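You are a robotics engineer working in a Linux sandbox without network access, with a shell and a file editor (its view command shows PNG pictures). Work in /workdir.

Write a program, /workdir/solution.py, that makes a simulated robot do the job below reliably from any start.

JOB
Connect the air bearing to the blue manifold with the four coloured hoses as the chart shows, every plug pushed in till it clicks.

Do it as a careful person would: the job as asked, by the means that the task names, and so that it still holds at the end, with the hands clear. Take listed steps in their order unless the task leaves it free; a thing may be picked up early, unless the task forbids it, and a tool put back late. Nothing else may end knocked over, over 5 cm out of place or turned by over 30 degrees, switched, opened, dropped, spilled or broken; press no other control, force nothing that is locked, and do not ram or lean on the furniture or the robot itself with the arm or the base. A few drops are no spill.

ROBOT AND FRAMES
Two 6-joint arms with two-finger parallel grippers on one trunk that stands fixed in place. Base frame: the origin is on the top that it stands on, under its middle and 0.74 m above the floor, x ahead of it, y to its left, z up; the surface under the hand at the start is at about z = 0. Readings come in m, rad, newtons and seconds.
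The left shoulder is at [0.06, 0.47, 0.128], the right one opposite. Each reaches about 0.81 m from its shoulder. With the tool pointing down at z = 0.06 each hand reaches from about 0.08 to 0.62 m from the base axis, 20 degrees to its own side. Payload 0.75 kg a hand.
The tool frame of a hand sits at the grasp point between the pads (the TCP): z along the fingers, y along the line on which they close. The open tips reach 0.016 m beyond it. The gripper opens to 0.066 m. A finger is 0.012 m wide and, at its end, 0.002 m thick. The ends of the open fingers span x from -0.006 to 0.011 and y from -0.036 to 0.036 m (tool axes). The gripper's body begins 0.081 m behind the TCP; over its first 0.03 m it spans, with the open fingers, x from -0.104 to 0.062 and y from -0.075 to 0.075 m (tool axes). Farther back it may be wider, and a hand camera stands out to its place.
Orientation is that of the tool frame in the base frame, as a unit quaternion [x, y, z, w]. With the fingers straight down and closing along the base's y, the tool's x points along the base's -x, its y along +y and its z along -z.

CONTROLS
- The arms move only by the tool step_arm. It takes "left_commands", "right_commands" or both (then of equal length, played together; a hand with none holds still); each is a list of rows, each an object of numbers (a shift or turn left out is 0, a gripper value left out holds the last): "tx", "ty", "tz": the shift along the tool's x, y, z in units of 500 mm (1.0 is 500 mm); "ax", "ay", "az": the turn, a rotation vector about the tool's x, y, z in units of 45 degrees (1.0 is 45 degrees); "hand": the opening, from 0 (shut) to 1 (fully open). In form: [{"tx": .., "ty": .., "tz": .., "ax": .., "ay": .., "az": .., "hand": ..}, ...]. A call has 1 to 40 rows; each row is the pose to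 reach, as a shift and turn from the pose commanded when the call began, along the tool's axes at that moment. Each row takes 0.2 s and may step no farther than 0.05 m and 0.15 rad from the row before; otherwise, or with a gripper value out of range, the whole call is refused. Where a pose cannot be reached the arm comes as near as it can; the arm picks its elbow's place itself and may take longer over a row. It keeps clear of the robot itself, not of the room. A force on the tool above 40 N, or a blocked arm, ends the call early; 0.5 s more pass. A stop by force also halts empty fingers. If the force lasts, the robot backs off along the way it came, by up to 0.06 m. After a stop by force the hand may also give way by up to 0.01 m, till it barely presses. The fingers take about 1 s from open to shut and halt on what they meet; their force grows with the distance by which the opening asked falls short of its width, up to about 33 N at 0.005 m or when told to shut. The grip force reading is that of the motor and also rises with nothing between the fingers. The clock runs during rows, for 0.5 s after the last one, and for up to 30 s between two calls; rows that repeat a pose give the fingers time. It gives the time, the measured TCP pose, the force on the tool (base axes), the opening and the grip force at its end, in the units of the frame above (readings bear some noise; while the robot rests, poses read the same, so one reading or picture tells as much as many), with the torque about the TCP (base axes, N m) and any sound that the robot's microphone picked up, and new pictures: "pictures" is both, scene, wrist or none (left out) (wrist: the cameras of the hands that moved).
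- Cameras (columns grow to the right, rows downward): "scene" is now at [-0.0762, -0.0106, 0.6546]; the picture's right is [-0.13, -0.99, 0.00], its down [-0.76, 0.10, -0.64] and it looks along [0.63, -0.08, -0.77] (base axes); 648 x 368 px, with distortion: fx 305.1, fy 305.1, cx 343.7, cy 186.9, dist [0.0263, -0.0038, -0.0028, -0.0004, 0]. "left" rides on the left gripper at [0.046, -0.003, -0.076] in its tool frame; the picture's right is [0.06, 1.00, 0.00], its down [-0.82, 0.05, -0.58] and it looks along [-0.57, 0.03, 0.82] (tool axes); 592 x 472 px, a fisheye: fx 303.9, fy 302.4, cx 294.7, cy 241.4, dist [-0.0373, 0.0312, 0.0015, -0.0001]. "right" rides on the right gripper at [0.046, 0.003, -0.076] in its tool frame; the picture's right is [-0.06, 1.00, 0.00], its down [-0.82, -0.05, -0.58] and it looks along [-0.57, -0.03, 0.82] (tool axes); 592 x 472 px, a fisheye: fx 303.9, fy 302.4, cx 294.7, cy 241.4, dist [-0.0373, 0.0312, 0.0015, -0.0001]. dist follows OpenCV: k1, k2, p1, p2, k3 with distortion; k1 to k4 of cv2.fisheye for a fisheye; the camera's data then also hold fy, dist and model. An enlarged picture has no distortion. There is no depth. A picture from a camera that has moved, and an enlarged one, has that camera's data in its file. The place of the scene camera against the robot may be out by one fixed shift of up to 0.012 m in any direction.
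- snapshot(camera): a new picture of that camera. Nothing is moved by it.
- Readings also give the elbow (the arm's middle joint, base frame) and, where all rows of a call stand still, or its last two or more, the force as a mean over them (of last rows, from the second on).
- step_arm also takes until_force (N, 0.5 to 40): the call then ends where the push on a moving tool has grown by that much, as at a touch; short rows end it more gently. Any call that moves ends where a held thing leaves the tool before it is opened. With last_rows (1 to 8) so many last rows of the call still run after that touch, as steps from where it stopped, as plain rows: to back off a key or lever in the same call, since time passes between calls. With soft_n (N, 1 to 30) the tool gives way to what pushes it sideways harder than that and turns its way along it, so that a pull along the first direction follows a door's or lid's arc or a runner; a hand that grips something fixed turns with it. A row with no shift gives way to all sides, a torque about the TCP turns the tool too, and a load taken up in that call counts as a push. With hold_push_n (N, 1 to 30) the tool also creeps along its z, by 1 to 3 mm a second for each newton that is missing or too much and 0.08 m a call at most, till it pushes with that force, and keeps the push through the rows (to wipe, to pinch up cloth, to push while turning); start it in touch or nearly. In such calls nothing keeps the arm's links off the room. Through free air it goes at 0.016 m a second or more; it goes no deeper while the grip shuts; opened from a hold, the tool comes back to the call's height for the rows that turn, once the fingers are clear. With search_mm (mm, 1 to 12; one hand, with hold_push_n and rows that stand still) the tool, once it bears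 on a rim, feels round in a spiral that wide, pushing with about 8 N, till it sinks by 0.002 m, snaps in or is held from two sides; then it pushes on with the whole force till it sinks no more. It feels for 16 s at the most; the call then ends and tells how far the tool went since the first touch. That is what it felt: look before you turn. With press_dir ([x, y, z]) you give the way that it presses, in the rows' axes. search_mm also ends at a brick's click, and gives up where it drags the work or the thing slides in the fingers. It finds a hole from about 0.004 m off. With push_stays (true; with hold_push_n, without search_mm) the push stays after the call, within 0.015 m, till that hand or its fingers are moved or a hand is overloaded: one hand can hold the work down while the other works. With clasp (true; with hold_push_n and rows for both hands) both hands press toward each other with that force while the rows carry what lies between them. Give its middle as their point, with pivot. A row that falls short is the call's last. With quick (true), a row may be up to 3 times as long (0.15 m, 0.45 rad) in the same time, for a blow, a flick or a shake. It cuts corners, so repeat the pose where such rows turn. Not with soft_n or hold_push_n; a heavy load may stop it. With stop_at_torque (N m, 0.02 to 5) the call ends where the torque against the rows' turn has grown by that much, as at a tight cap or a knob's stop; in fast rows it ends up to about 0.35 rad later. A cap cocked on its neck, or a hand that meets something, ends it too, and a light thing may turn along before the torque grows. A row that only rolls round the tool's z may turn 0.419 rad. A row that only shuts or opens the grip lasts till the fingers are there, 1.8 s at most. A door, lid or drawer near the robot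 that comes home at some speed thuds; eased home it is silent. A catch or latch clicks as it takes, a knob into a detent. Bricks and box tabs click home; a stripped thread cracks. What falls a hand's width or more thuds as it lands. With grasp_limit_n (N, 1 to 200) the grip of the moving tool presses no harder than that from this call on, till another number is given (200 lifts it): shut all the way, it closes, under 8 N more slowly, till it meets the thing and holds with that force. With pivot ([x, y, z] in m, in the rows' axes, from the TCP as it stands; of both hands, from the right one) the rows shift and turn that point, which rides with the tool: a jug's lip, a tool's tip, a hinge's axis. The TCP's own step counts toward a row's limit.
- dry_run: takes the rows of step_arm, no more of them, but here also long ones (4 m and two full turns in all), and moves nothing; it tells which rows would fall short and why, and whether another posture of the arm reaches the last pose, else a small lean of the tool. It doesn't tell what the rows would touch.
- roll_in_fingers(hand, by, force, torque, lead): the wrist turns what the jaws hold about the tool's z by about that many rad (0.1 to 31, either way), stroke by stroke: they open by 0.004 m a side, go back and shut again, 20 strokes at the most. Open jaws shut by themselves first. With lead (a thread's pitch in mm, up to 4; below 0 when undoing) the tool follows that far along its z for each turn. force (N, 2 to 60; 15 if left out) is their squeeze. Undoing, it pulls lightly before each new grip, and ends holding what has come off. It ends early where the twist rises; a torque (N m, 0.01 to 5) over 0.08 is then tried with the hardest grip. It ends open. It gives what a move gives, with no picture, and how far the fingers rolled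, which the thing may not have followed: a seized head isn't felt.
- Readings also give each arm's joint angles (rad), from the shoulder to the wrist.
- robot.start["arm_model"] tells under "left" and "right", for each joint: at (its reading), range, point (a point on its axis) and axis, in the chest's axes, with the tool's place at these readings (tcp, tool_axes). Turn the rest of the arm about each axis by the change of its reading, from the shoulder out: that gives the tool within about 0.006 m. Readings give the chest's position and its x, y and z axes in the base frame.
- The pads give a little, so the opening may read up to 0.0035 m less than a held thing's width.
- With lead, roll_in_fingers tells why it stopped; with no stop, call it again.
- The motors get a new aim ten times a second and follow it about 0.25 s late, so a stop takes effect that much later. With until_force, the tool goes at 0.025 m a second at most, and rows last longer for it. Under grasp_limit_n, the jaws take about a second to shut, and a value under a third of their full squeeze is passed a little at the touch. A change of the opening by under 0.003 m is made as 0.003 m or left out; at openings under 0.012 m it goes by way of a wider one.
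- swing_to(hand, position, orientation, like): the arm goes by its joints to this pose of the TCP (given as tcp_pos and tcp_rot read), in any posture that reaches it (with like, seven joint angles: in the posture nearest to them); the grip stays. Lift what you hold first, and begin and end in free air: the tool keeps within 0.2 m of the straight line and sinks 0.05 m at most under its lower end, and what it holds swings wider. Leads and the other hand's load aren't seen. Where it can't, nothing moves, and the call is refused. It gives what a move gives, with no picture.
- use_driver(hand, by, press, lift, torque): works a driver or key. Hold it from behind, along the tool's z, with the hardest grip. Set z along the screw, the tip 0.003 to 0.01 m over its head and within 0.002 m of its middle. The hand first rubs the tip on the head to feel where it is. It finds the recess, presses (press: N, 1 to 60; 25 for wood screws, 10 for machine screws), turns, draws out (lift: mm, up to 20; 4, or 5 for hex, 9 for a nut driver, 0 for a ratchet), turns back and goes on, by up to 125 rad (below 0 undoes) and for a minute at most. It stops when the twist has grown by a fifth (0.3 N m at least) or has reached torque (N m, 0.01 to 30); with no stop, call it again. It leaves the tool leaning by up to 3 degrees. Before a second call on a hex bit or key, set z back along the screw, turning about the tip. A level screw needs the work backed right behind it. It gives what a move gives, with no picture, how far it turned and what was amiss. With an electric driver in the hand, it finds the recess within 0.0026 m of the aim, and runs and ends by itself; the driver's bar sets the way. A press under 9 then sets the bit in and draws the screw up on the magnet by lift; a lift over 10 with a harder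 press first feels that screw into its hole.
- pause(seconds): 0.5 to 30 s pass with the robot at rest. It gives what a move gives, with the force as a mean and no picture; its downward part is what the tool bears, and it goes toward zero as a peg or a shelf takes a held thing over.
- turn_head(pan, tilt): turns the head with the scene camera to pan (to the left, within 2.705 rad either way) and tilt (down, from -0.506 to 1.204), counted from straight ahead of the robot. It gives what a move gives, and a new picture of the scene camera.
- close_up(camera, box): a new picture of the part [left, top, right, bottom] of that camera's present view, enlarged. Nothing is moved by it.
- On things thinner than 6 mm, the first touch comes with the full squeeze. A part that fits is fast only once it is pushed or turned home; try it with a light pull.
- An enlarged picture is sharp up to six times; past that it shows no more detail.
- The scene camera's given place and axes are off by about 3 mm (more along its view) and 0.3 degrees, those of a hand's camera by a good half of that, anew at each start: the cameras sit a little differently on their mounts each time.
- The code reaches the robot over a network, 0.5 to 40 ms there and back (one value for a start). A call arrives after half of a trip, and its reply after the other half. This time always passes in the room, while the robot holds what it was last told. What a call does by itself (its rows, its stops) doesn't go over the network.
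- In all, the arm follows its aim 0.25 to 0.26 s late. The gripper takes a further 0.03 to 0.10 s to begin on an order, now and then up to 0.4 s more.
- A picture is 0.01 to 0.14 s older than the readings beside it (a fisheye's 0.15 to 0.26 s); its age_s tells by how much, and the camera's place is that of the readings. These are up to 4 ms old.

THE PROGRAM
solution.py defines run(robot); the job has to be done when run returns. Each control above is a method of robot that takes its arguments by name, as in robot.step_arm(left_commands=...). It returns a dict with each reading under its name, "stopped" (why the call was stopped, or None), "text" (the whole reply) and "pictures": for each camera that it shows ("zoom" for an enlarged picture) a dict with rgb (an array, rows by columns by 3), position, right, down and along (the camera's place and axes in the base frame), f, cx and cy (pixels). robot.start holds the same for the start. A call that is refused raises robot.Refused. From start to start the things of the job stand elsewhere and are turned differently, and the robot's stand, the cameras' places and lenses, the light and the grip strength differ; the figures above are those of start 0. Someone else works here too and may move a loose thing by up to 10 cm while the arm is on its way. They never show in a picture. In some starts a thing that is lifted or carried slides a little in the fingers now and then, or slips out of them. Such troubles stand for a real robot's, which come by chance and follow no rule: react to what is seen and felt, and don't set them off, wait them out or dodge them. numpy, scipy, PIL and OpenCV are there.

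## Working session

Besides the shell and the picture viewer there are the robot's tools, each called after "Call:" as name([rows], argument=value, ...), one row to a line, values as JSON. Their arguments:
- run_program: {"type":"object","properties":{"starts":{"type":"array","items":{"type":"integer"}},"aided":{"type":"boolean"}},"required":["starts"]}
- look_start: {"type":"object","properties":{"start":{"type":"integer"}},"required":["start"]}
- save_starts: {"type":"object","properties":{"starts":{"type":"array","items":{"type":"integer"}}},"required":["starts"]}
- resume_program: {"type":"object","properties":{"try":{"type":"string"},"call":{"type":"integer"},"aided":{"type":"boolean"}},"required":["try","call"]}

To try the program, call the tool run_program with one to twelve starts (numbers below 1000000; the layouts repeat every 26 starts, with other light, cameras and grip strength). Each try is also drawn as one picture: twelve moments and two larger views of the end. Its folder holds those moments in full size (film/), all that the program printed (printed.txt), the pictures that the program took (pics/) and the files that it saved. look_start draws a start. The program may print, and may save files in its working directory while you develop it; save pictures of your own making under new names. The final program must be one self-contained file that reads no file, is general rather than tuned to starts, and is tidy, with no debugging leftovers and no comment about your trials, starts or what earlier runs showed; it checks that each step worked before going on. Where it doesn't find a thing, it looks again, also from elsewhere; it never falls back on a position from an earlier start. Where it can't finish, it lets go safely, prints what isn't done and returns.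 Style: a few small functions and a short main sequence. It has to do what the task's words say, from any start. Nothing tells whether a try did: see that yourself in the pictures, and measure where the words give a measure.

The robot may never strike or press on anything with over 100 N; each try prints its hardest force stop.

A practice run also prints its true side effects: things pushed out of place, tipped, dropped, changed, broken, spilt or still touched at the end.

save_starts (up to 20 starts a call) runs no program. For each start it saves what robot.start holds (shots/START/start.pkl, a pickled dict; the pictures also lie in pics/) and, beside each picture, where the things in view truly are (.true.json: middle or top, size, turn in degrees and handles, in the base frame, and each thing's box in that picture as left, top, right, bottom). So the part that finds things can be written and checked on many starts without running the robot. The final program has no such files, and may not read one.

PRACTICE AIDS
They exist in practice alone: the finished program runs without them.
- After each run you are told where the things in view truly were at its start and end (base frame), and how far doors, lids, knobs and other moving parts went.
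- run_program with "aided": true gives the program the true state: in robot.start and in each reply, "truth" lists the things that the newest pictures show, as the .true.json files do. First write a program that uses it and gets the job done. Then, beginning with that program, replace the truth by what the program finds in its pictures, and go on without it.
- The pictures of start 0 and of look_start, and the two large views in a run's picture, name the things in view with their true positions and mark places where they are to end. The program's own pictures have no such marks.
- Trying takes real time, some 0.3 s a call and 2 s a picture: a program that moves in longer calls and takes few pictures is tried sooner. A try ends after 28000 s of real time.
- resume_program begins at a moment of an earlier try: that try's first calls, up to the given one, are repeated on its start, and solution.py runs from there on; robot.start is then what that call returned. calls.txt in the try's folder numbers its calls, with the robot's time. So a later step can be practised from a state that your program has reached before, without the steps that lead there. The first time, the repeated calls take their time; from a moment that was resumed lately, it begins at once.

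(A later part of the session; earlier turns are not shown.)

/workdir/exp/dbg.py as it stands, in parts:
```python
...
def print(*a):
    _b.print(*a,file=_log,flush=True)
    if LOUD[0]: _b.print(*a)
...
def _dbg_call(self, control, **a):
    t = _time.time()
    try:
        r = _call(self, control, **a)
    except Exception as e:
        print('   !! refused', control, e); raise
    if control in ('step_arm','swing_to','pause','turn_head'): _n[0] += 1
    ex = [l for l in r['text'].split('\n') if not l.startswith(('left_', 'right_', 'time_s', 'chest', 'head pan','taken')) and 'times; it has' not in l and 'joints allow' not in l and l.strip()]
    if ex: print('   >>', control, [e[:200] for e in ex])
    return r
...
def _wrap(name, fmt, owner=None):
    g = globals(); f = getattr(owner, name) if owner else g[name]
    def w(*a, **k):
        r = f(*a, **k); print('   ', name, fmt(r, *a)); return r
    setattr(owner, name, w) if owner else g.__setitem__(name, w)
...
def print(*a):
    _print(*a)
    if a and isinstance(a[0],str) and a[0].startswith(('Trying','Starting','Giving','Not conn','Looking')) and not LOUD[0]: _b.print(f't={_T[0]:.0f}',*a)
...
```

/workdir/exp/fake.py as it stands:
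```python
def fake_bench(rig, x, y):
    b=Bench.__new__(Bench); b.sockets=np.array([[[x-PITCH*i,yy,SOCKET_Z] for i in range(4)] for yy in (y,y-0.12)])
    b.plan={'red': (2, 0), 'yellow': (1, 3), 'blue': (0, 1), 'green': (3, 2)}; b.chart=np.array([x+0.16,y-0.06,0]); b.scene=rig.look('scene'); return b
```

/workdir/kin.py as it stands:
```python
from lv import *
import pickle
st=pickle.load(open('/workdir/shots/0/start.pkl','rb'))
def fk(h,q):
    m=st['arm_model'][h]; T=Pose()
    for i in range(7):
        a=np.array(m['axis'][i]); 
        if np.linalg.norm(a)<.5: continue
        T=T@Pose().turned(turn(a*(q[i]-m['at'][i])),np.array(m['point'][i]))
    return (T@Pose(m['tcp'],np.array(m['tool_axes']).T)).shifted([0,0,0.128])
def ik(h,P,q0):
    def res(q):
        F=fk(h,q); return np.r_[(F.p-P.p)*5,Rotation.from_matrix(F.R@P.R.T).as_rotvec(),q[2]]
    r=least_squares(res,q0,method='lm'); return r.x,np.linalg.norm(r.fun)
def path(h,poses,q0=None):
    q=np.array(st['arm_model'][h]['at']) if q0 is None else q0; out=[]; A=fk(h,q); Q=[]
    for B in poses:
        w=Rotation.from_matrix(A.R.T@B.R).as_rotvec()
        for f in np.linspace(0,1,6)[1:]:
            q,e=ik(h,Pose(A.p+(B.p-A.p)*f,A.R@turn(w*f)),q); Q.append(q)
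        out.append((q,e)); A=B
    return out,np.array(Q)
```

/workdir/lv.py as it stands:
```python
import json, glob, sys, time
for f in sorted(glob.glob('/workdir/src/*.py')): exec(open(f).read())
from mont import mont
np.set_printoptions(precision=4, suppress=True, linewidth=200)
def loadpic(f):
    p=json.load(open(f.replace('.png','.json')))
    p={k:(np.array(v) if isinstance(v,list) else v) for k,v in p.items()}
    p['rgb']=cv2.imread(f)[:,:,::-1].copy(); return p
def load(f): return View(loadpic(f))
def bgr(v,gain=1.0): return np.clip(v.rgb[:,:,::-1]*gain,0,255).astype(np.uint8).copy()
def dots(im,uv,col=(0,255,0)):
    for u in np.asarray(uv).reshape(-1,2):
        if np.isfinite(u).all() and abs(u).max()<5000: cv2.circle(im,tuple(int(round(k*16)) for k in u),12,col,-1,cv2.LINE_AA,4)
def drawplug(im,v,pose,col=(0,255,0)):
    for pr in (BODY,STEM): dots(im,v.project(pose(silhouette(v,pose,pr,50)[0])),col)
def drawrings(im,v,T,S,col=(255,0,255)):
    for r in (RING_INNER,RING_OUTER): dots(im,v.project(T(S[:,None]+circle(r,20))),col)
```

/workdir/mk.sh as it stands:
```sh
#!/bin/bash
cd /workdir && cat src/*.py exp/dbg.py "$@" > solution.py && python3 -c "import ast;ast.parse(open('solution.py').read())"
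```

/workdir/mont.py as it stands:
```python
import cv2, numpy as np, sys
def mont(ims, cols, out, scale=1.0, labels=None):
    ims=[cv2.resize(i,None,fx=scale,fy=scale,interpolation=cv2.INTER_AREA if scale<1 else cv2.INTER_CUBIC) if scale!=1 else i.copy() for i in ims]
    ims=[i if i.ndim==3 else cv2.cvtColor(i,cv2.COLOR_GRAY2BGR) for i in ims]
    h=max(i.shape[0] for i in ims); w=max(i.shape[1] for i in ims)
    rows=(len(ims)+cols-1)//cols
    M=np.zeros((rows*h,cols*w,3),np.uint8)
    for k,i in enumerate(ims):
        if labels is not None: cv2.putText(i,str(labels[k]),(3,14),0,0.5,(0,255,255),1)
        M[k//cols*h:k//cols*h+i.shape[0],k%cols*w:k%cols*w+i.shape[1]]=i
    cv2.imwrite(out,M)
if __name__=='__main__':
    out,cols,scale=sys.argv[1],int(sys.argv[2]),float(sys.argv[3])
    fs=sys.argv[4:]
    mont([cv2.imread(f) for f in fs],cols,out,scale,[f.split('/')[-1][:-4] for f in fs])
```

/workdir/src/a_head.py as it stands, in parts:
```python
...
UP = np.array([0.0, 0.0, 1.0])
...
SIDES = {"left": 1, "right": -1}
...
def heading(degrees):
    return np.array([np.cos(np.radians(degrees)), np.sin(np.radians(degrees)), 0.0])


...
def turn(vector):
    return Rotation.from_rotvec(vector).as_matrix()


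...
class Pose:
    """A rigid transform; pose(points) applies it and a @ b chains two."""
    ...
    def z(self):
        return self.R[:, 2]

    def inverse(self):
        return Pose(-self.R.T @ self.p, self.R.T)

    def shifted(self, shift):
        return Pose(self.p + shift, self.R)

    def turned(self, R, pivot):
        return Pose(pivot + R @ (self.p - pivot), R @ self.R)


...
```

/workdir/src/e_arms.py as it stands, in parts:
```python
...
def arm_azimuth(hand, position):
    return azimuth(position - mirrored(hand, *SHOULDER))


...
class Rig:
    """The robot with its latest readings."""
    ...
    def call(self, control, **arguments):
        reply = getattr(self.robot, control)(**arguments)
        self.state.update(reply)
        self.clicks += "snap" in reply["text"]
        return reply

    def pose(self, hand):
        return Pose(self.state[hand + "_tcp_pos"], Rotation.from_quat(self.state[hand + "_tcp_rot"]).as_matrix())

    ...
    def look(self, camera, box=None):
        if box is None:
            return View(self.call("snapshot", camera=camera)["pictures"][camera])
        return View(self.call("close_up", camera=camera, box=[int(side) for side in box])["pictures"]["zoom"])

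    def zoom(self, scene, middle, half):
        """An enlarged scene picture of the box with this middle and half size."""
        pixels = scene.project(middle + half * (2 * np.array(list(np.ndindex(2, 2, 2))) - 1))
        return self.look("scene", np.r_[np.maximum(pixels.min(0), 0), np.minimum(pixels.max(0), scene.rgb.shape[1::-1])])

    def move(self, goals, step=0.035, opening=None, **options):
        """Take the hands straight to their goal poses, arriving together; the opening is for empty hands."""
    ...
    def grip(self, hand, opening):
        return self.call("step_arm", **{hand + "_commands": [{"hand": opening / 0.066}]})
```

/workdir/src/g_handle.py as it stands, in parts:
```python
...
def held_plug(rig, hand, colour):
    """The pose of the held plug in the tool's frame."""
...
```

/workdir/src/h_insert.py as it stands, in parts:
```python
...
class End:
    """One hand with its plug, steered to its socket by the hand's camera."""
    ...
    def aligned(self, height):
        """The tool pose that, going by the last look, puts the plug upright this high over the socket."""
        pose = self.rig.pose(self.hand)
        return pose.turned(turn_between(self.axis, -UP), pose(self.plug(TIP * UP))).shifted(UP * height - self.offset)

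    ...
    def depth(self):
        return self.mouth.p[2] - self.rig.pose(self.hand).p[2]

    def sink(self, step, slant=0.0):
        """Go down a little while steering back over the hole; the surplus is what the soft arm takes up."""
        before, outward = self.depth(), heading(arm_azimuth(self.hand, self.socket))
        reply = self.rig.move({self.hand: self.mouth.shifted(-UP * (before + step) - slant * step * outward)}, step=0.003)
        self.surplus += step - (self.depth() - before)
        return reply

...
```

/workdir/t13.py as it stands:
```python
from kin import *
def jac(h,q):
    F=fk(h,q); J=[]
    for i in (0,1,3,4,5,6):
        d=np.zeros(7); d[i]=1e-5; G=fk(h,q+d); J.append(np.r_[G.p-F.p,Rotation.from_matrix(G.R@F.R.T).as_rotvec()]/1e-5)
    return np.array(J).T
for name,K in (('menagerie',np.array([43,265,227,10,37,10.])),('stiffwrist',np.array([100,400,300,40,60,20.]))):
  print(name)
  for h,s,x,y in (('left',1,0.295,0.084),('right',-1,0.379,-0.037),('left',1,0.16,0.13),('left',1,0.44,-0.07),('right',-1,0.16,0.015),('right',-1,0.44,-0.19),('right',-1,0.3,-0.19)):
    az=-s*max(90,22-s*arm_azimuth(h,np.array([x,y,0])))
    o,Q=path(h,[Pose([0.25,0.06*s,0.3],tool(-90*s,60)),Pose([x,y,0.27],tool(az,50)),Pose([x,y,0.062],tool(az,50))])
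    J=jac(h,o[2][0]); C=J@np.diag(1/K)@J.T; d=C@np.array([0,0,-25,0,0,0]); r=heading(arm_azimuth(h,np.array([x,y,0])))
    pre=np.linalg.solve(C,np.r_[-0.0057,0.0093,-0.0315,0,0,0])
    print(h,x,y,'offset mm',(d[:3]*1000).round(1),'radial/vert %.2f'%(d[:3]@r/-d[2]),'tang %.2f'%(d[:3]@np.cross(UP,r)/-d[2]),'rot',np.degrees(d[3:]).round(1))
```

```bash
cd /workdir && cat > plog.py <<'E'
import sys,re,glob,os
def folder(a): return a if a.startswith('runs/') else 'runs/'+a
def show(d,only=None):
    L=open(folder(d)+'/log.txt').read().split('\n'); last={}; out=[]; cur=None; col=None
    for l in L:
        if l.startswith('====='): col=l.split()[1]; out.append('\n'+l) if not only or col in only else 0; continue
        if only and col not in only: continue
        m=re.match(r't=(\S+) (\w) .*err \[(.*?)\] (\S+)° F \[(.*?)\]',l)
        if m: last[m[2]]=(m[1],m[3].split(),m[4],m[5].split(', ')); continue
        m=re.match(r'\s+sink (\w)\w+ depth (\S+) surplus (\S+)',l)
        if m:
            t,e,a,F=last[m[1]]
            if cur!=m[1]: out.append(f'\n  {m[1]} t={t}:'); cur=m[1]
            out.append(f' {m[2]}/{float(m[3]):.0f}({float(e[0]):.0f},{float(e[1]):.0f})[{",".join("%.0f"%float(f) for f in F)}]'); continue
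        if 'fit_plug' in l or 'grip' in l or 'loose' in l or not l.strip(): continue
        if 'snap' in l and 'stopped' not in l: out.append(' SNAP'); continue
        cur=None; out.append('\n'+re.sub(r'\s+',' ',l)[:150])
    print(''.join(out))
show(sys.argv[1],sys.argv[2:])
E
for s in 3 2 6; do python3 plog.py 024_start$s; done
```

```text
===== red
 held_plug left p [-1.9 -0.3 9.5] z [ 1. -0.019 -0.001] lean 90 above -1.9 ok False
 held_plug left p [-2. -0.2 9.6] z [ 1. -0.01 -0.022] lean 91 above -2.0 ok False
 held_plug right p [8. 1.1 5.7] z [0.786 0.039 0.617] lean 52 above 10.2 ok True
 held_plug right p [8.1 1.1 5.6] z [0.785 0.036 0.619] lean 52 above 10.3 ok True
 held_plug left p [ 7. -0.4 6.5] z [0.748 0.049 0.661] lean 49 above 9.3 ok True
 held_plug right p [8.5 1.5 5.2] z [0.776 0.032 0.63 ] lean 51 above 11.0 ok True
 look left off [-3.4 -2.9 22.7] tilt [-1.9 -1.1] q [0.6 0.49] E [0.6 0.2 1.8] lean 48 p [ 6.7 -0.1 6.6]
 look left off [ 1. 0.2 10. ] tilt [-0. -0.6] q [0.6 0.4] E [0.7 0.1 1.8] lean 48 p [ 6.9 -0.2 5.7]
 look left off [-0. -0.4 6. ] tilt [-0.1 -0.1] q [0.66 0.38] E [0.7 0. 1.9] lean 48 p [ 6.9 -0.2 6.5]
  l t=60.2: -4.1/1(-0,0)[1,-0,6] 0.4/-0(-1,1)[-1,3,4] 2.1/1(0,-1)[-0,2,6] 3.9/2(1,-1)[2,0,4] 4.9/4(1,-1)[-2,2,7] 5.9/6(1,-0)[-2,-0,5] 9.6/5(1,1)[-2,2,6]
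 look right off [-9.3 3.1 11.6] tilt [ 3.8 -2.5] q [0.56 0.41] E [-2.1 -4.1 3.9] lean 52 p [8.3 1. 5.5]
 look right off [-1.6 -4.8 6. ] tilt [-0.4 -1.7] q [0.66 0.43] E [-2.7 -4.2 3.6] lean 52 p [8.3 1.2 5.3]
 look right off [-0.6 1.1 6.3] tilt [-0.4 1. ] q [0.69 0.44] E [-2.7 -4.3 3.4] lean 51 p [8.3 1. 5.3]
  r t=70.7: -3.4/0(-1,-0)[-8,-7,1] -2.9/1(-1,-0)[-7,-7,2] -2.2/3(2,2)[-2,-3,4] -0.3/2(1,0)[-3,-2,1] -0.2/1(1,0)[1,0,2] -0.8/2(0,0)[1,2,2] -1.0/5(-1,1)[2,1,4] 0.7/4(-1,0)[2,2,2] 2.2/5(-1,-1)[-1,-1,4] 3.6/7(0,-0)[-0,-1,5] 4.4/9(0,0)[-4,-3,9] 5.5/11(0,1)[-3,-2,7] 6.2/13(-0,1)[0,-2,10] 9.8/12(-0,0)[-3,-2,8]
  l t=85.8: 9.9/9(2,-1)[5,-1,10] 10.7/12(2,-1)[6,-2,11] 11.1/16(2,-1)[1,-2,13] 11.5/20(1,-1)[1,-1,17] 11.6/24(1,-1)[0,1,20] 11.9/27(2,-1)[0,2,25] 12.8/30(1,-1)[4,-1,27] 14.9/32(1,-1)[6,-6,23] SNAP 17.6/34(1,-1)[7,-6,27] 16.7/5(-6,11)[1,0,4]
  r t=99.0: 10.8/16(1,2)[2,1,10] 11.5/20(1,2)[2,2,11] 12.0/23(1,1)[5,4,14] 12.5/26(1,1)[4,6,13] 12.6/30(1,1)[-1,5,15] 12.9/34(1,1)[-2,5,16] 13.5/38(1,0)[1,4,20] 14.3/41(1,0)[3,4,25] 14.4/45(1,0)[3,5,26] 14.8/48(1,0)[5,5,28] 15.3/52(1,0)[3,4,29] 18.4/53(2,-0)[2,4,29] 22.4/53(2,-1)[2,4,32] 22.5/56(2,-1)[-2,-0,35] 20.8/6(-14,-18)[-20,-25,13]
Trying again: the red plug did not click.
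 >> step_arm ['stops so far: 1, the hardest at 40 N', 'stopped in row 3 (left hand): the force on the tool passed its limit at 40 N (the readings are 
Starting over: a move was stopped (stopped in row 3 (left hand): the force on the tool passed its limit at 40 N (the readings are from after the stop)
 >> step_arm ['stops so far: 2, the hardest at 40 N', 'stopped in row 4 (left hand): the force on the tool passed its limit at 40 N (the readings are 
Giving up: a move was stopped (stopped in row 4 (left hand): the force on the tool passed its limit at 40 N (the readings are from after the stop); th
Not connected: red, yellow, blue, green

===== red
 held_plug left p [-0.8 -1.5 7.5] z [ 0.999 -0.015 -0.044] lean 93 above -0.8 ok False
 held_plug left p [-0.6 -1.6 6.6] z [ 0.997 -0.006 -0.079] lean 95 above -0.6 ok False
 held_plug right p [3.6 0. 3.8] z [0.766 0.079 0.638] lean 50 above 4.7 ok True
 held_plug right p [3.9 0.1 3.3] z [0.762 0.075 0.643] lean 50 above 5.1 ok True
 held_plug left p [ 7.7 -1.1 7.8] z [0.728 0.149 0.67 ] lean 48 above 10.6 ok True
 held_plug right p [4.5 0.3 2.9] z [0.76 0.065 0.646] lean 50 above 5.9 ok True
 look left off [-4. 3.9 6.2] tilt [-0.5 2.5] q [0.79 0.38] E [-3.2 1.8 -0.3] lean 48 p [ 8.6 -1.1 7.4]
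 look left off [-0.7 -1.2 8.8] tilt [-0.1 -0.2] q [0.66 0.54] E [-3.1 2.1 -0.1] lean 48 p [ 8.3 -1. 7.5]
 look left off [-0.2 -0.9 6.9] tilt [-0.2 -0.3] q [0.74 0.49] E [-3. 2. -0.1] lean 47 p [ 8.3 -0.8 7.3]
  l t=65.4: -4.2/0(1,0)[1,0,3] -2.2/1(1,0)[-1,-0,4] -1.5/1(1,-0)[1,-1,3] 2.0/0(-1,1)[-2,3,3] 3.0/2(-0,0)[-4,4,4] 5.2/3(1,-0)[-7,8,5] 5.7/6(1,-1)[-1,3,5] 6.0/8(1,-2)[0,1,9] 6.4/11(1,-1)[1,-2,7] 10.1/10(2,0)[1,-2,6]
 look right off [-14.8 3.3 1.6] tilt [ 2.7 -4.6] q [0.68 0.19] E [-4.3 -4.6 3.5] lean 50 p [3.8 0.2 3.2]
 look right off [-2.4 -3.2 5.7] tilt [-0.7 -0.3] q [0.67 0.23] E [-4.4 -4.4 3.1] lean 50 p [4.3 0.2 2.9]
 look right off [-0.9 -0.2 6.3] tilt [-0.1 -2. ] q [0.68 0.43] E [-5.7 -4.4 3.1] lean 50 p [4. 0.1 3.1]
  r t=79.2: -8.2/5(3,4)[2,1,3] -3.7/3(1,-0)[3,2,3] -1.9/4(-0,-1)[1,-1,3] -1.6/4(-1,-1)[-2,-2,2] -1.6/4(0,-0)[-0,-1,4] 0.5/5(0,0)[1,-2,6] 3.3/5(2,-1)[-4,-3,4] 3.8/8(1,-1)[-1,-3,7] 5.0/10(2,-1)[-3,-4,10] 8.8/9(1,-1)[2,-2,8]
  l t=90.2: 10.2/14(3,-1)[9,-9,12] 10.1/18(3,-0)[11,-10,11] 10.2/22(2,-0)[6,-8,11] 10.4/26(2,0)[5,-7,13] 10.5/30(2,0)[-0,-2,16] 10.5/34(2,-0)[11,-8,21] 10.5/38(2,-0)[12,-9,21] 11.3/41(2,-0)[13,-10,26] 11.5/45(2,-0)[9,-7,26] 11.6/49(1,-1)[4,-4,26] 11.8/52(1,-1)[8,-5,30] 11.9/56(1,-1)[8,-6,32] 12.1/60(1,-0)[7,-8,33] 13.4/3(-12,16)[-9,19,9]
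Trying again: the red plug did not click.
 >> step_arm ['stops so far: 1, the hardest at 40 N', 'stopped in row 4 (right hand): the force on the tool passed its limit at 40 N (the readings are
Starting over: a move was stopped (stopped in row 4 (right hand): the force on the tool passed its limit at 40 N (the readings are from after the stop
 >> step_arm ['stops so far: 2, the hardest at 40 N', 'stopped in row 4 (right hand): the force on the tool passed its limit at 40 N (the readings are
Giving up: a move was stopped (stopped in row 4 (right hand): the force on the tool passed its limit at 40 N (the readings are from after the stop); t
Not connected: red, yellow, blue, green

===== red
 held_plug left p [-0.5 0.9 9.1] z [ 1. -0.022 0.002] lean 90 above -0.5 ok False
 held_plug left p [0. 1. 8.3] z [ 0.998 -0.02 -0.058] lean 93 above 0.0 ok False
 held_plug right p [ 4.8 -0.8 7.1] z [0.751 0.066 0.657] lean 49 above 6.4 ok True
 held_plug right p [ 4.8 -0.7 7.4] z [0.755 0.051 0.653] lean 49 above 6.3 ok True
 held_plug left p [8. 0.9 6.5] z [0.752 0.081 0.655] lean 49 above 10.6 ok True
 held_plug right p [ 4.8 -0.4 6.9] z [0.747 0.049 0.663] lean 48 above 6.4 ok True
 look left off [ 7. 1.5 22. ] tilt [ 0.7 -1.5] q [0.65 0.54] E [ 1.1 0.8 -0.8] lean 49 p [7.9 1.1 6.5]
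 look left off [ 1.6 1.3 10. ] tilt [-0. -0.2] q [0.75 0.49] E [ 1.2 0.8 -1. ] lean 49 p [8.1 1. 6.2]
 look left off [0.2 0.9 6. ] tilt [-0.2 0.5] q [0.72 0.44] E [ 1. 0.7 -0.9] lean 49 p [8. 1. 6.1]
  l t=58.4: -3.7/1(-0,-0)[1,-0,4] -0.2/0(0,-0)[1,1,4] 2.2/1(-0,-0)[1,1,5] 3.7/2(0,-0)[-2,3,6] 4.6/4(0,-1)[2,-0,8] 7.5/5(0,-0)[-1,-0,4] 9.0/6(1,-1)[-0,0,9]
 look right off [ 1.3 -1.2 12.1] tilt [ 1.1 -2.2] q [0.63 0.53] E [-0.8 2. 0.9] lean 50 p [ 4.5 -0.5 7.4]
 look right off [ 2. -0.2 12.9] tilt [ 0.7 -0.3] q [0.59 0.53] E [-1. 2. 0.9] lean 50 p [ 4.6 -0.9 6.8]
 look right off [-1.1 -0.2 5.8] tilt [-0.1 0. ] q [0.63 0.45] E [-1. 1.9 0.9] lean 49 p [ 4.5 -0.4 6.9]
  r t=68.7: -2.3/-0(-1,-0)[-2,-0,3] -0.1/0(-0,1)[1,1,3] 2.5/1(0,0)[-2,-2,3] 2.8/3(0,0)[-0,-0,7] 4.1/5(-0,0)[-4,-3,6] 8.4/4(0,1)[-0,-1,8]
  l t=75.4: 9.4/10(2,-2)[2,-2,11] 10.3/13(1,-2)[5,-5,10] 10.7/16(1,-2)[7,-7,13] 10.8/20(1,-1)[1,-4,14] 10.8/24(1,-1)[2,-3,19] 11.0/28(1,-1)[1,-4,21] 11.2/32(1,-1)[-0,-4,24] 11.8/35(1,-1)[2,-2,32] 11.9/39(1,-1)[2,-4,33] 19.6/36(1,1)[2,-6,26] 20.6/39(1,1)[1,-3,35] 20.3/4(-7,14)[-3,6,8]
Trying again: the red plug did not click.
 >> step_arm ['stops so far: 1, the hardest at 40 N', 'stopped in row 4 (left hand): the force on the tool passed its limit at 40 N (the readings are 
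Starting over: a move was stopped (stopped in row 4 (left hand): the force on the tool passed its limit at 40 N (the readings are from after the stop)
 >> step_arm ['stops so far: 2, the hardest at 40 N', 'stopped in row 4 (left hand): the force on the tool passed its limit at 40 N (the readings are 
Giving up: a move was stopped (stopped in row 4 (left hand): the force on the tool passed its limit at 40 N (the readings are from after the stop); th
Not connected: red, yellow, blue, green
```

```bash
cd /workdir && python3 plog.py 024_start4 | grep -v "held_plug.*False" | cut -c1-420 | head -90; grep -n "step_arm" runs/024_start2/calls.txt | sed -n '38,46p' | cut -c1-100
```

```text
===== red
 held_plug right p [6.5 1.8 5.9] z [0.766 0.089 0.636] lean 50 above 8.5 ok True
 held_plug right p [6.5 1.9 5.8] z [0.766 0.081 0.637] lean 50 above 8.5 ok True
 held_plug left p [7.5 0. 6.1] z [0.747 0.066 0.661] lean 49 above 10.0 ok True
 held_plug right p [6.9 2.1 5.5] z [0.759 0.075 0.646] lean 50 above 9.0 ok True
 look left off [-4.1 -0. 18.9] tilt [1.4 0.3] q [0.58 0.44] E [ 0.1 -3.5 -1.1] lean 48 p [7.2 0.1 6.4]
 look left off [-3.5 1.8 5.9] tilt [-0.2 0.2] q [0.73 0.3 ] E [-0.2 -3.4 -1.2] lean 48 p [ 7.6 -0. 6.1]
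 look left off [-1. 0.3 4.8] tilt [-0.3 -0. ] q [0.67 0.28] E [-0. -3.5 -1.1] lean 48 p [7.8 0.2 6.2]
  l t=55.2: -2.5/0(-0,1)[-6,5,2] 0.3/1(2,-0)[0,1,3] 0.4/4(2,-2)[1,0,4] 0.3/7(3,-2)[2,-2,7] 3.4/7(1,0)[4,-3,4] 4.5/8(1,0)[4,-2,7] 5.7/10(0,0)[2,2,10] 9.2/10(1,0)[4,-2,8]
 look right off [-10.5 0.3 7.7] tilt [ 2.9 -2.2] q [0.79 0.2 ] E [-1.6 -4.9 3.5] lean 50 p [6.8 1.5 5.8]
 look right off [-1.6 -1.6 6.4] tilt [ 0.5 -0.1] q [0.81 0.21] E [-1.5 -4. 3.9] lean 50 p [7.1 1.5 5.8]
 look right off [-1.8 2.1 6.6] tilt [-1. -1.5] q [0.77 0.46] E [-3.4 -4.9 3.4] lean 50 p [6.8 1.7 5.4]
  r t=66.5: -4.2/1(1,3)[5,4,2] 0.3/-2(-0,0)[6,4,0] 0.3/1(-0,-0)[-0,0,2] 1.5/3(2,-1)[-1,-1,2] 3.5/4(1,-0)[-1,-1,5] 3.6/7(1,-0)[0,-2,6] 3.8/10(1,-0)[1,-1,8] 5.3/11(1,0)[-2,-2,9] 6.4/13(0,0)[-7,-6,7] 10.4/12(0,0)[-4,-4,7]
  l t=77.6: 10.0/13(2,-1)[5,-1,12] 10.4/17(2,-1)[2,-2,12] 10.5/21(2,-1)[2,-2,14] 10.7/24(2,-1)[-1,-0,18] 11.0/28(2,-0)[5,-2,23] 11.4/32(2,-1)[6,-4,25] SNAP 15.9/31(2,-1)[8,-6,24] 17.0/3(-8,10)[0,0,-0]
  r t=88.2: 11.2/16(2,1)[5,3,8] 11.8/19(2,1)[7,3,11] 12.0/23(2,1)[6,5,12] 12.3/27(1,1)[3,6,10] 12.6/30(2,0)[7,9,14] 12.8/34(2,0)[-0,2,14] 12.8/38(2,0)[2,5,15] 12.9/42(2,0)[-0,3,17] 12.9/46(2,0)[9,11,20] 13.2/50(2,0)[16,14,24] 13.5/54(2,0)[12,11,25] 13.7/57(2,0)[9,9,26] 13.7/61(1,0)[-3,0,26] SNAP 16.9/1(-16,-16)[-19,-24,6]
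===== blue
 held_plug right p [6.1 2.1 6.4] z [ 0.746 -0.081 0.661] lean 49 above 8.2 ok True
 held_plug right p [6. 2.1 6.6] z [ 0.749 -0.079 0.657] lean 49 above 8.0 ok True
 held_plug left p [7.7 0.5 6.9] z [ 0.741 -0.082 0.667] lean 48 above 10.5 ok True
 held_plug right p [6.6 2.2 6.4] z [ 0.749 -0.073 0.659] lean 49 above 8.8 ok True
 look left off [-4.4 1. 21.9] tilt [ 2. -0.3] q [0.67 0.45] E [-0.1 -3.6 -1.2] lean 48 p [8. 0.1 6.9]
 look left off [-3.5 1.6 5.2] tilt [-0.1 0.3] q [0.64 0.3 ] E [ 0. -3.7 -1.1] lean 48 p [7.9 0.2 6.6]
 look left off [-0.9 -0.5 5.9] tilt [-0.4 -0.2] q [0.55 0.31] E [-0.1 -3.7 -1.1] lean 48 p [7.5 0.4 6.3]
  l t=167.3: -3.4/0(2,1)[-2,2,1] -3.1/2(1,-0)[2,-0,2] -2.0/2(0,-0)[5,-2,2] -1.2/4(-0,-2)[-0,-1,3] 0.5/2(-0,-0)[3,-2,2] 2.5/3(-0,0)[-3,2,4] 3.6/5(-0,-1)[1,1,7] 4.1/7(-0,-1)[-3,1,7] 4.6/10(-1,-1)[-3,1,7] 8.9/9(-0,-1)[-7,1,6]
 look right off [-10.1 0.2 7.6] tilt [ 2.8 -3.1] q [0.72 0.33] E [-3.6 -4.6 3.8] lean 49 p [6.3 2. 6.9]
 look right off [-3.1 -2.5 7.5] tilt [-0.2 -0.5] q [0.71 0.39] E [-3.8 -4.7 3.6] lean 49 p [6.4 2.2 6.6]
 look right off [-1.1 2.2 6.1] tilt [-0.4 0.5] q [0.75 0.39] E [-3.8 -4.6 3.3] lean 48 p [6.2 2.1 6.3]
  r t=180.2: -5.3/2(1,1)[-4,-5,2] -4.8/5(2,0)[1,0,4] -2.2/5(2,-1)[1,0,3] -1.0/4(1,-1)[-4,-3,3] -0.7/4(-0,-0)[1,1,2] 1.8/4(-1,0)[-0,-2,3] 2.8/6(-0,0)[3,-1,7] 4.4/8(1,0)[-5,-6,6] 5.1/10(1,0)[-2,-4,6] 6.5/12(1,0)[-5,-6,9] 10.3/11(1,0)[0,-2,7]
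  l t=192.1: 10.1/12(1,-2)[4,-2,9] 10.4/15(1,-2)[1,-3,12] 10.5/19(1,-2)[5,-5,13] 10.4/23(0,-2)[3,-5,18] 10.8/27(0,-1)[-1,-6,17] 10.7/31(0,-1)[-6,-3,20] 11.0/35(0,-1)[-6,-3,23] SNAP 15.0/35(1,-1)[-4,-4,24] 16.3/3(-10,10)[-8,0,3]
  r t=204.1: 11.8/14(2,2)[6,5,9] 12.0/18(2,1)[5,5,9] 12.5/21(2,1)[6,7,8] 12.7/25(2,1)[8,10,10] 12.8/29(2,0)[4,6,13] 12.9/33(2,0)[1,3,13] 12.9/37(2,0)[6,7,16] 13.0/41(2,0)[12,12,21] 13.0/45(2,0)[12,13,20] 13.1/49(2,0)[8,10,21] 13.2/53(2,0)[9,9,24] 13.5/56(2,0)[8,9,25] 13.6/60(2,0)[8,9,28] 13.1/4(-14,-17)[-15,-23,9]
Trying again: the blue plug did not click.
 >> step_arm ['heard: pop', 'stops so far: 1, the hardest at 40 N', 'stopped in row 4 (left hand): the force on the tool passed its limit at 40 N (the
Starting over: a move was stopped (stopped in row 4 (left hand): the force on the tool passed its limit at 40 N (the readings are from after the stop)
 >> step_arm ['stops so far: 1, the hardest at 40 N']
 >> step_arm ['stops so far: 1, the hardest at 40 N']
 >> step_arm ['stops so far: 1, the hardest at 40 N']
 >> step_arm ['stops so far: 1, the hardest at 40 N']
 >> step_arm ['stops so far: 1, the hardest at 40 N']
 >> step_arm ['stops so far: 1, the hardest at 40 N']
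 >> step_arm ['stops so far: 1, the hardest at 40 N']
 >> step_arm ['stops so far: 1, the hardest at 40 N']
===== blue
 >> step_arm ['stops so far: 1, the hardest at 40 N']
 >> step_arm ['stops so far: 1, the hardest at 40 N']
 >> step_arm ['stops so far: 1, the hardest at 40 N']
 >> step_arm ['stops so far: 1, the hardest at 40 N']
 >> step_arm ['stops so far: 1, the hardest at 40 N']
 >> step_arm ['stops so far: 1, the hardest at 40 N']
 >> step_arm ['stops so far: 1, the hardest at 40 N']
 >> step_arm ['stops so far: 1, the hardest at 40 N']
 >> step_arm ['stops so far: 1, the hardest at 40 N']
 >> step_arm ['stops so far: 1, the hardest at 40 N']
 >> step_arm ['stops so far: 1, the hardest at 40 N']
 >> step_arm ['stops so far: 1, the hardest at 40 N']
 >> pause ['stops so far: 1, the hardest at 40 N']
 >> step_arm ['stops so far: 1, the hardest at 40 N']
 >> step_arm ['stops so far: 1, the hardest at 40 N']
 >> step_arm ['stops so far: 1, the hardest at 40 N']
 >> step_arm ['stops so far: 1, the hardest at 40 N']
 held_plug left p [ 5.6 -0.1 5.3] z [0.765 0.057 0.641] lean 50 above 7.3 ok True
 >> step_arm ['stops so far: 1, the hardest at 40 N']
 >> step_arm ['stops so far: 1, the hardest at 40 N']
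 held_plug left p [ 5.5 -0.1 5.5] z [0.764 0.057 0.642] lean 50 above 7.1 ok True
 >> step_arm ['stops so far: 1, the hardest at 40 N']
 >> pause ['stops so far: 1, the hardest at 40 N']
 >> step_arm ['stops so far: 1, the hardest at 40 N']
 >> step_arm ['stops so far: 1, the hardest at 40 N']
 >> step_arm ['stops so far: 1, the hardest at 40 N']
 >> step_arm ['stops so far: 1, the hardest at 40 N']
 held_plug left p [ 5.8 -0.2 4.2] z [0.762 0.047 0.646] lean 50 above 7.6 ok True
 held_plug right p [7.9 1.5 7.4] z [0.751 0.071 0.656] lean 49 above 10.5 ok True
 >> step_arm ['stops so far: 1, the hardest at 40 N']
 >> step_arm ['stops so far: 1, the hardest at 40 N']
 >> step_arm ['stops so far: 1, the hardest at 40 N']
 look left off [-4.4 0.3 19.9] tilt [ 1.6 -0.3] q [0.56 0.39] E [ 0.1 -3.6 -1.2] lean 49 p [5.5 0. 5.3]
 >> step_arm ['stops so far: 1, the hardest at 40 N']
 look left off [-4.8 -0.6 6. ] tilt [-0.5 -1.1] q [0.61 0.32] E [ 0.2 -3.6 -1.2] lean 48 p [5.5 0. 5.1]
 >> step_arm ['stops so far: 1, the hardest at 40 N']
 look left off [-0.1 1. 5.9] tilt [-0.2 0.4] q [0.64 0.32] E [ 0.4 -3.5 -1.1] lean 48 p [ 5.9 -0. 4.6]
 >> step_arm ['stops so far: 1, the hardest at 40 N']
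  l t=286.6: -2.7/-0(1,-1)[-5,2,2]
 >> step_arm ['stops so far: 1, the hardest at 40 N']
  l t=287.6: -3.2/1(2,-1)[3,0,2]
 >> step_arm ['stops so far: 1, the hardest at 40 N']
  l t=288.5: -0.8/-0(0,-0)[5,-2,2]
 >> step_arm ['stops so far: 1, the hardest at 40 N']
  l t=289.6: 0.2/2(0,-0)[0,1,3]
 >> step_arm ['stops so far: 1, the hardest at 40 N']
  l t=290.7: 1.5/4(0,-0)[2,-0,3]
71:71 67.5 s step_arm
72:72 68.7 s step_arm
73:73 69.8 s step_arm
74:74 70.9 s step_arm
75:75 72.1 s step_arm
76:76 73.2 s step_arm
77:77 74.4 s step_arm
78:78 75.5 s step_arm
81:81 76.8 s step_arm
```

```bash
cd /workdir && sed -i "s/and 'joints allow' not in l/and 'joints allow' not in l and 'stops so far' not in l/" exp/dbg.py && python3 t13.py; grep -h "grip " runs/024*/log.txt | awk '{print $2,$3,$4}' | sort | uniq -c | sort -k2,2 -k4,4n | awk '$4>10' | head -30; ls runs/024_start2/pics | tail -12 | tr '\n' ' '
```

```text
menagerie
left 0.295 0.084 offset mm [-11.3  24.7 -46.2] radial/vert -0.58 tang 0.07 rot [ 9.5 -3.6 -6. ]
right 0.379 -0.037 offset mm [-12.7 -28.  -60.4] radial/vert -0.50 tang -0.10 rot [-11.4  -3.9   7. ]
left 0.16 0.13 offset mm [ -4.6  24.  -35.3] radial/vert -0.69 tang 0.07 rot [ 8.  -4.2 -4.1]
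left 0.44 -0.07 offset mm [ -5.9  32.3 -83.6] radial/vert -0.36 tang 0.16 rot [14.2 -4.6 -6. ]
right 0.16 0.015 offset mm [ -1.4 -22.6 -45.7] radial/vert -0.49 tang -0.07 rot [-7.1 -5.1  4.2]
right 0.44 -0.19 offset mm [-22.7 -32.4 -61.4] radial/vert -0.61 tang -0.21 rot [-14.   -1.4   8.5]
right 0.3 -0.19 offset mm [-18.5 -25.7 -42.3] radial/vert -0.75 tang -0.06 rot [-10.5  -2.3   7.3]
stiffwrist
left 0.295 0.084 offset mm [ -4.9  12.2 -25.7] radial/vert -0.51 tang 0.08 rot [ 4.2 -0.1 -0.8]
right 0.379 -0.037 offset mm [ -7.1 -12.  -32.5] radial/vert -0.43 tang -0.04 rot [-4.4  0.4  1.4]
left 0.16 0.13 offset mm [ -0.9  13.7 -20.9] radial/vert -0.64 tang 0.14 rot [ 4.3 -0.9 -0.2]
left 0.44 -0.07 offset mm [ -8.1  13.2 -46.4] radial/vert -0.33 tang 0.02 rot [ 5.6  1.1 -1.9]
right 0.16 0.015 offset mm [ -0.6 -13.  -28.1] radial/vert -0.46 tang -0.07 rot [-4.  -1.   0.5]
right 0.44 -0.19 offset mm [ -8.7 -10.9 -28.5] radial/vert -0.47 tang -0.13 rot [-4.5  0.9  1.5]
right 0.3 -0.19 offset mm [ -6.5 -11.  -20.9] radial/vert -0.60 tang -0.11 rot [-4.1  0.2  1. ]
      1 left 0.0146 32.0
      1 left 0.0146 32.2
      1 left 0.0144 32.5
      1 left 0.0147 32.5
      1 left 0.0147 32.7
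      1 left 0.0147 32.8
      1 left 0.0144 32.9
      1 left 0.0144 33.0
      2 left 0.0147 33.0
      1 left 0.0147 33.1
      1 left 0.0146 33.3
      1 right 0.0146 31.2
      1 right 0.0147 32.6
      1 right 0.0144 32.8
      1 right 0.0147 32.8
      1 right 0.0144 33.0
      1 right 0.0147 33.0
      1 right 0.0147 33.1
      1 right 0.0147 33.2
      1 right 0.0147 33.7
075_zoom.json 075_zoom.png 077_zoom.json 077_zoom.png 090_right.json 090_right.png 091_zoom.json 091_zoom.png 093_zoom.json 093_zoom.png 096_zoom.json 096_zoom.png 
```

```bash
cd /workdir && python3 - <<'E'
from lv import *
fs=sorted(glob.glob('runs/022_start3/pics/*zoom.png'))
print(len(fs))
a=[cv2.imread(f) for f in (fs[9],fs[-4])]
print(a[0].shape)
cv2.imwrite('tmp/m.png',np.clip(np.hstack(a)*1.6,0,255).astype(np.uint8))
E
```

```text
33
(592, 592, 3)
```

View /workdir/tmp/m.png

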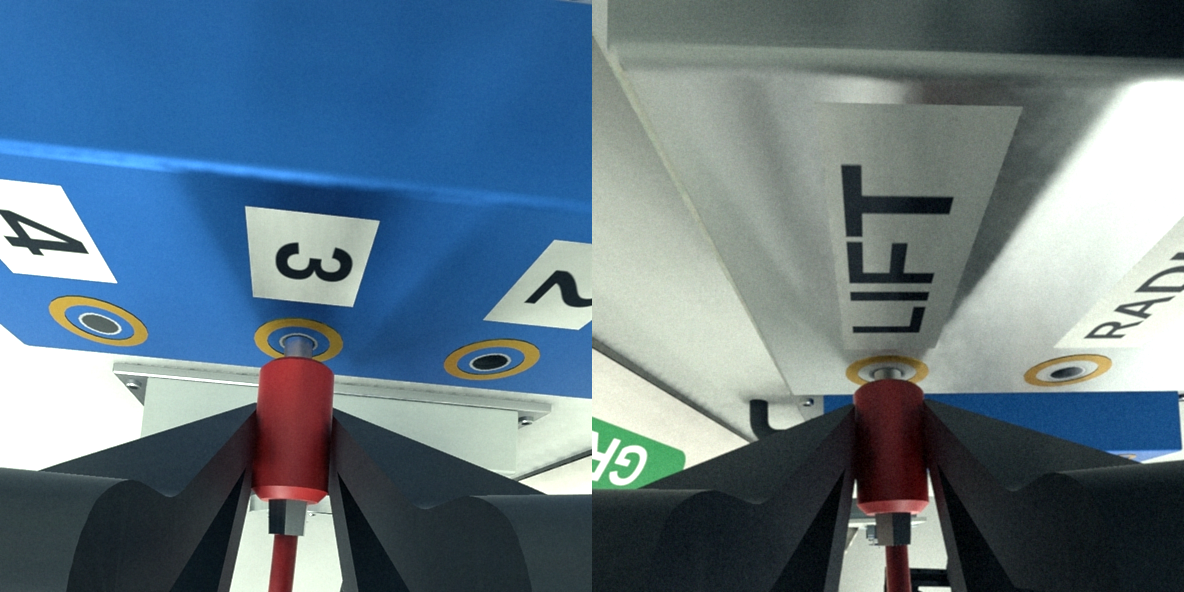

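```bash
cd /workdir && cat >> exp/dbg.py <<'E'
_wrap('survey', lambda b, rig: f'{b.plan} {b.chart} {b.sockets[:,0].tolist()}')
E
cat > exp/e16.py <<'E'
def enter(self):
    for height in (0.010, 0.006):
        self.look()
        self.rig.move({self.hand: self.aligned(height)})
    self.look()
    self.mouth, self.surplus = self.aligned(0), 0.0
    for _ in range(8):
        aside = np.linalg.norm((self.rig.pose(self.hand).p - self.mouth.p)[:2])
        self.sink(0.003 if aside < 0.001 else np.clip(-0.002 - self.depth(), 0, 0.003))
        if self.depth() > 0: break
    self.surplus=0
    for _ in range(8):
        self.press(0.003)
        if self.depth() > 0.008: break
    self.press(-self.surplus)
def press(self, step, slant=0.45):
    before, outward = self.depth(), heading(arm_azimuth(self.hand, self.socket))
    self.rig.move({self.hand: self.rig.pose(self.hand).shifted(-step*(UP+slant*outward))}, step=0.003)
    self.surplus += step - (self.depth() - before)
    print('    sink', self.hand, f'depth {self.depth()*1000:.1f} surplus {self.surplus*1000:.1f}')
End.press=press
def push_home(self, opening):
    rig,hand=self.rig,self.hand
    self.look()
    top=rig.pose(hand)(self.plug(-0.014*UP))
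    rig.grip(hand,0.024)
    goal=rig.pose(hand).shifted(top+0.003*UP-rig.pose(hand)([0.005,0,0.015]))
    for k in range(2): rig.move({hand:goal},step=0.008)
    rig.grip(hand,opening)
    rig.look(hand,[150,0,440,290])
    self.mouth=rig.pose(hand); self.surplus=0; clicks=rig.clicks
    while rig.clicks==clicks and self.surplus<0.06 and self.depth()<0.02 and np.linalg.norm(rig.state[hand+'_ft_force'])<34:
        self.press(0.004)
    rig.look(hand,[150,0,440,290])
    self.press(0.002-self.surplus)
def run(robot):
    rig=Rig(robot); bench=fake_bench(rig,*XY)
    ends=[End(rig,bench,h,COL,held_plug(rig,h,COL)) for h in SIDES]
    for e in ends: enter(e)
    for e,o in zip(ends,OPEN): push_home(e,o)
E
echo "XY=(0.433,-0.016); COL='red'; OPEN=(0,0)" > exp/p.py; ./mk.sh exp/fake.py exp/p.py exp/e16.py; grep -n "t=6[01]\|t=59" runs/024_start2/log.txt | cut -c1-60; sed -n 55,68p runs/024_start2/calls.txt
```

```text
72:t=60.6 l [ 0.354 -0.015  0.143] err [ 1.2 -0.8  5.8] 0.6°
73:t=60.6 r [ 0.434 -0.133  0.132] err [0.8 1.2 0.3] 0.4° F 
74:t=61.7 l [ 0.353 -0.015  0.096] err [-0.4 -0.8 -0.8] 0.2°
75:t=61.7 r [ 0.432 -0.133  0.092] err [-1.8  1.   0.6] 0.4°
55 53.7 s step_arm
56 53.7 s snapshot
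57 55.1 s step_arm
58 55.2 s close_up
59 55.4 s close_up
60 58.3 s step_arm
61 60.6 s step_arm
62 61.7 s step_arm
63 61.8 s snapshot
64 61.9 s close_up
65 63.0 s step_arm
66 63.0 s close_up
67 64.1 s step_arm
68 64.2 s close_up
```

Call:
resume_program(try="024_start2", call=62)

```text
start 2: the program ran to its end; ended at 144 s after 82 calls; force stops 0; side effects: ab red b is still touched; ab red is still touched; picture: runs/025_start2/film.png
truly, at the start (base frame, m): blue test hose middle [0.482, 0.216, 0.004]; blue hose plug middle [0.439, 0.129, 0.008], turned 160.0 degrees; blue hose plug middle [0.503, 0.121, 0.008], turned 172.0 degrees; yellow test hose middle [0.29, -0.441, 0.004]; yellow hose plug middle [0.221, -0.373, 0.008], turned -157.0 degrees; yellow hose plug middle [0.279, -0.345, 0.008], turned 31.0 degrees; red test hose middle [0.25, 0.221, 0.004]; red hose plug middle [0.234, 0.126, 0.008], turned 10.0 degrees; red hose plug middle [0.297, 0.136, 0.008], turned -172.0 degrees; green test hose middle [0.376, -0.436, 0.004]; green hose plug middle [0.352, -0.342, 0.008], turned 171.0 degrees; green hose plug middle [0.416, -0.347, 0.008], turned 168.0 degrees; hose chart middle [0.64, -0.221, 0.133], turned -89.0 degrees
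truly, at the end (base frame, m): blue test hose middle [0.482, 0.216, 0.004]; blue hose plug middle [0.439, 0.129, 0.008], turned 160.0 degrees; blue hose plug middle [0.503, 0.121, 0.008], turned 172.0 degrees; yellow test hose middle [0.29, -0.441, 0.004]; yellow hose plug middle [0.221, -0.373, 0.008], turned -157.0 degrees; yellow hose plug middle [0.279, -0.345, 0.008], turned 31.0 degrees; red test hose middle [0.381, -0.057, 0.1]; red hose plug middle [0.335, -0.05, 0.012], turned 63.0 degrees; red hose plug middle [0.349, -0.014, 0.052], turned 52.0 degrees; green test hose middle [0.376, -0.436, 0.004]; green hose plug middle [0.352, -0.342, 0.008], turned 171.0 degrees; green hose plug middle [0.416, -0.347, 0.008], turned 168.0 degrees; hose chart middle [0.64, -0.221, 0.133], turned -89.0 degrees
```

```bash
cd /workdir && d=$(ls -dt runs/* | head -1); python3 plog.py $d | grep -v "look.*q \[" ; grep "grip" $d/log.txt; python3 - <<E
from lv import *
fs=sorted(glob.glob('$d/pics/*zoom.png'))
a=[cv2.imread(f)[::-1,::-1][60:400,150:450] for f in fs[-6:]]
mont([np.clip(x*1.6,0,255).astype(np.uint8) for x in a],3,'tmp/m.png')
E
```

```text
 held_plug left p [ 8.2 -1.1 7.6] z [0.729 0.142 0.67 ] lean 48 above 11.3 ok True
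 held_plug right p [4.2 0.1 3.4] z [0.762 0.07 0.644] lean 50 above 5.5 ok True
  l t=66.0: -5.3/1(1,0)[1,-1,4] -1.7/0(0,1)[4,-1,5] 2.0/-0(0,1)[-4,4,2] 2.6/2(0,-2)[2,-1,4] 3.6/4(1,-1)[3,-4,5] 5.0/6(1,-1)[5,-6,5] 5.9/8(1,-1)[5,-5,7] 7.8/9(1,-0)[7,-6,6] 9.1/11(1,-1)[8,-10,7] 9.2/-0(-2,4)[-4,3,1]
  r t=80.5: -3.6/0(-0,1)[-6,-3,2] -3.6/2(1,0)[-6,-1,2] -1.8/2(3,-1)[5,1,3] 0.3/-0(0,-0)[5,3,-0] 2.0/1(-0,1)[4,1,3] 2.6/4(1,0)[7,2,2] 3.4/6(1,1)[6,3,4] 4.0/8(1,1)[10,4,3] 5.0/10(1,1)[8,4,7] 5.6/13(1,1)[10,6,8] 6.1/15(1,0)[11,7,9] 6.6/18(1,1)[11,6,11] 5.9/1(-7,-5)[-5,-0,-1]
  l t=100.7: 0.1/4(0,-0)[11,-10,-0] 0.8/7(1,-1)[10,-9,1] 1.3/11(1,-0)[9,-9,3] 2.1/14(0,-0)[7,-8,4] 2.7/17(1,-1)[8,-7,5] 2.9/21(1,-1)[8,-9,7] 3.3/25(1,-1)[10,-8,9] 4.2/28(1,-0)[8,-9,11] 4.5/32(1,-1)[8,-8,13] 5.0/35(1,-1)[8,-8,14] 5.6/38(1,-1)[8,-9,16] 6.5/42(1,-0)[10,-11,16] 6.8/45(1,-1)[11,-13,17] 6.9/49(1,-1)[12,-14,20] 8.4/52(1,-0)[12,-14,22] 8.6/55(1,-1)[10,-11,25] 10.8/57(-0,-1)[11,-14,25] 11.0/61(1,-1)[12,-15,27] -0.6/14(-11,14)[-7,7,3]
  r t=131.3: -0.7/5(2,1)[11,4,-2] 0.1/8(1,1)[10,4,-1] 3.4/9(-1,-0)[10,4,-2] 6.2/10(0,0)[8,3,-1] 8.2/12(1,0)[6,2,2] 10.8/13(-0,0)[6,3,1] 13.9/14(-0,-0)[5,1,3] 15.7/16(1,0)[2,1,4] 18.7/17(-1,0)[2,1,3] 22.8/17(1,-1)[2,-0,4] 18.2/7(-3,-4)[-6,-2,-2]
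    grip left 0.0245 0.0
    grip left 0.0038 33.4
    grip right 0.0245 0.1
    grip right 0.0 25.8
```

View /workdir/tmp/m.png

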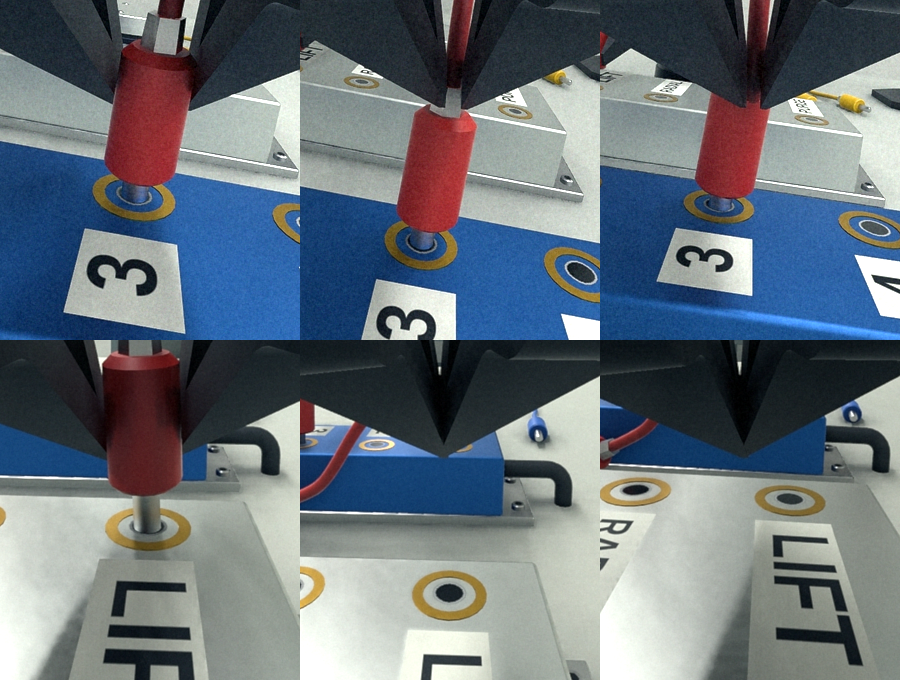

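```bash
cd /workdir && cat > exp/e17.py <<'E'
def follow(rig, hand, poses):
    rows=[]
    for pose in poses:
        way=rig.pose(hand).inverse()@pose
        rows.append(dict(zip(("tx","ty","tz","ax","ay","az"),(np.r_[way.p/0.5,Rotation.from_matrix(way.R).as_rotvec()/(np.pi/4)]).tolist())))
    return rig.call('step_arm',**{hand+'_commands':rows})
def enter(self):
    for height in (0.010, 0.006):
        self.look()
        self.rig.move({self.hand: self.aligned(height)})
    self.look()
    self.mouth, self.surplus = self.aligned(0), 0.0
    for _ in range(10):
        aside = np.linalg.norm((self.rig.pose(self.hand).p - self.mouth.p)[:2])
        self.sink(0.003 if aside < 0.001 or self.depth()>0 else np.clip(-0.002 - self.depth(), 0, 0.003))
        if self.depth() > 0.002: break
    self.surplus=0
    for _ in range(8):
        self.press(0.003)
        if self.depth() > 0.008: break
def press(self, step, twist=0):
    rig,hand=self.rig,self.hand
    before, outward = self.depth(), heading(arm_azimuth(self.hand, self.socket))
    F=np.array(rig.state[hand+'_ft_force'])*[1,1,0]
    goal=Pose(rig.pose(hand).p-step*(UP+0.3*outward)+GAIN*F,self.mouth.R)
    path=[goal]+[goal.turned(turn(UP*twist*k),goal(self.plug.p)) for k in (0.5,1,0.5,0,-0.5,-1,-0.5,0) if twist]+[goal]*2
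    r=follow(rig,hand,path)
    self.surplus += step - (self.depth() - before)
    p=rig.pose(hand)
    keep=self.plug,self.camera_error; self.look(); slid=(self.plug.p-keep[0].p); self.camera_error=keep[1]
    print(f'P {hand[0]} tw{twist} d {self.depth()*1000:.1f} s {self.surplus*1000:.0f} xy {np.round((p.p-self.mouth.p)[:2]*1000,1)} F {np.round(r[hand+"_ft_force"])} M {r[hand+"_moment"]} | tip {self.offset[2]*1000:.1f} tilt {np.round(np.degrees(self.axis[:2]),1)} above {self.plug.p[0]/self.plug.z[0]*1000:.1f}', 'SNAP'*('snap' in r['text']), r['stopped'] or '')
End.press=press
def push_home(self):
    rig,hand=self.rig,self.hand; clicks=rig.clicks
    for k in range(16):
        fz=rig.state[hand+'_ft_force'][2]
        self.press(0.004 if fz<FMAX else 0, TW if fz>FTW else 0)
        if rig.clicks>clicks: break
    while self.surplus>0.01: self.press(-0.01)
def run(robot):
    rig=Rig(robot); bench=fake_bench(rig,*XY)
    ends=[End(rig,bench,h,COL,held_plug(rig,h,COL)) for h in SIDES]
    for e in ends: enter(e)
    for e in ends: push_home(e)
E
echo "XY=(0.433,-0.016); COL='red'; GAIN=0.0002; FMAX=23; TW=0.2; FTW=16" > exp/p.py; ./mk.sh exp/fake.py exp/p.py exp/e17.py
```

```text
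(no output)
```

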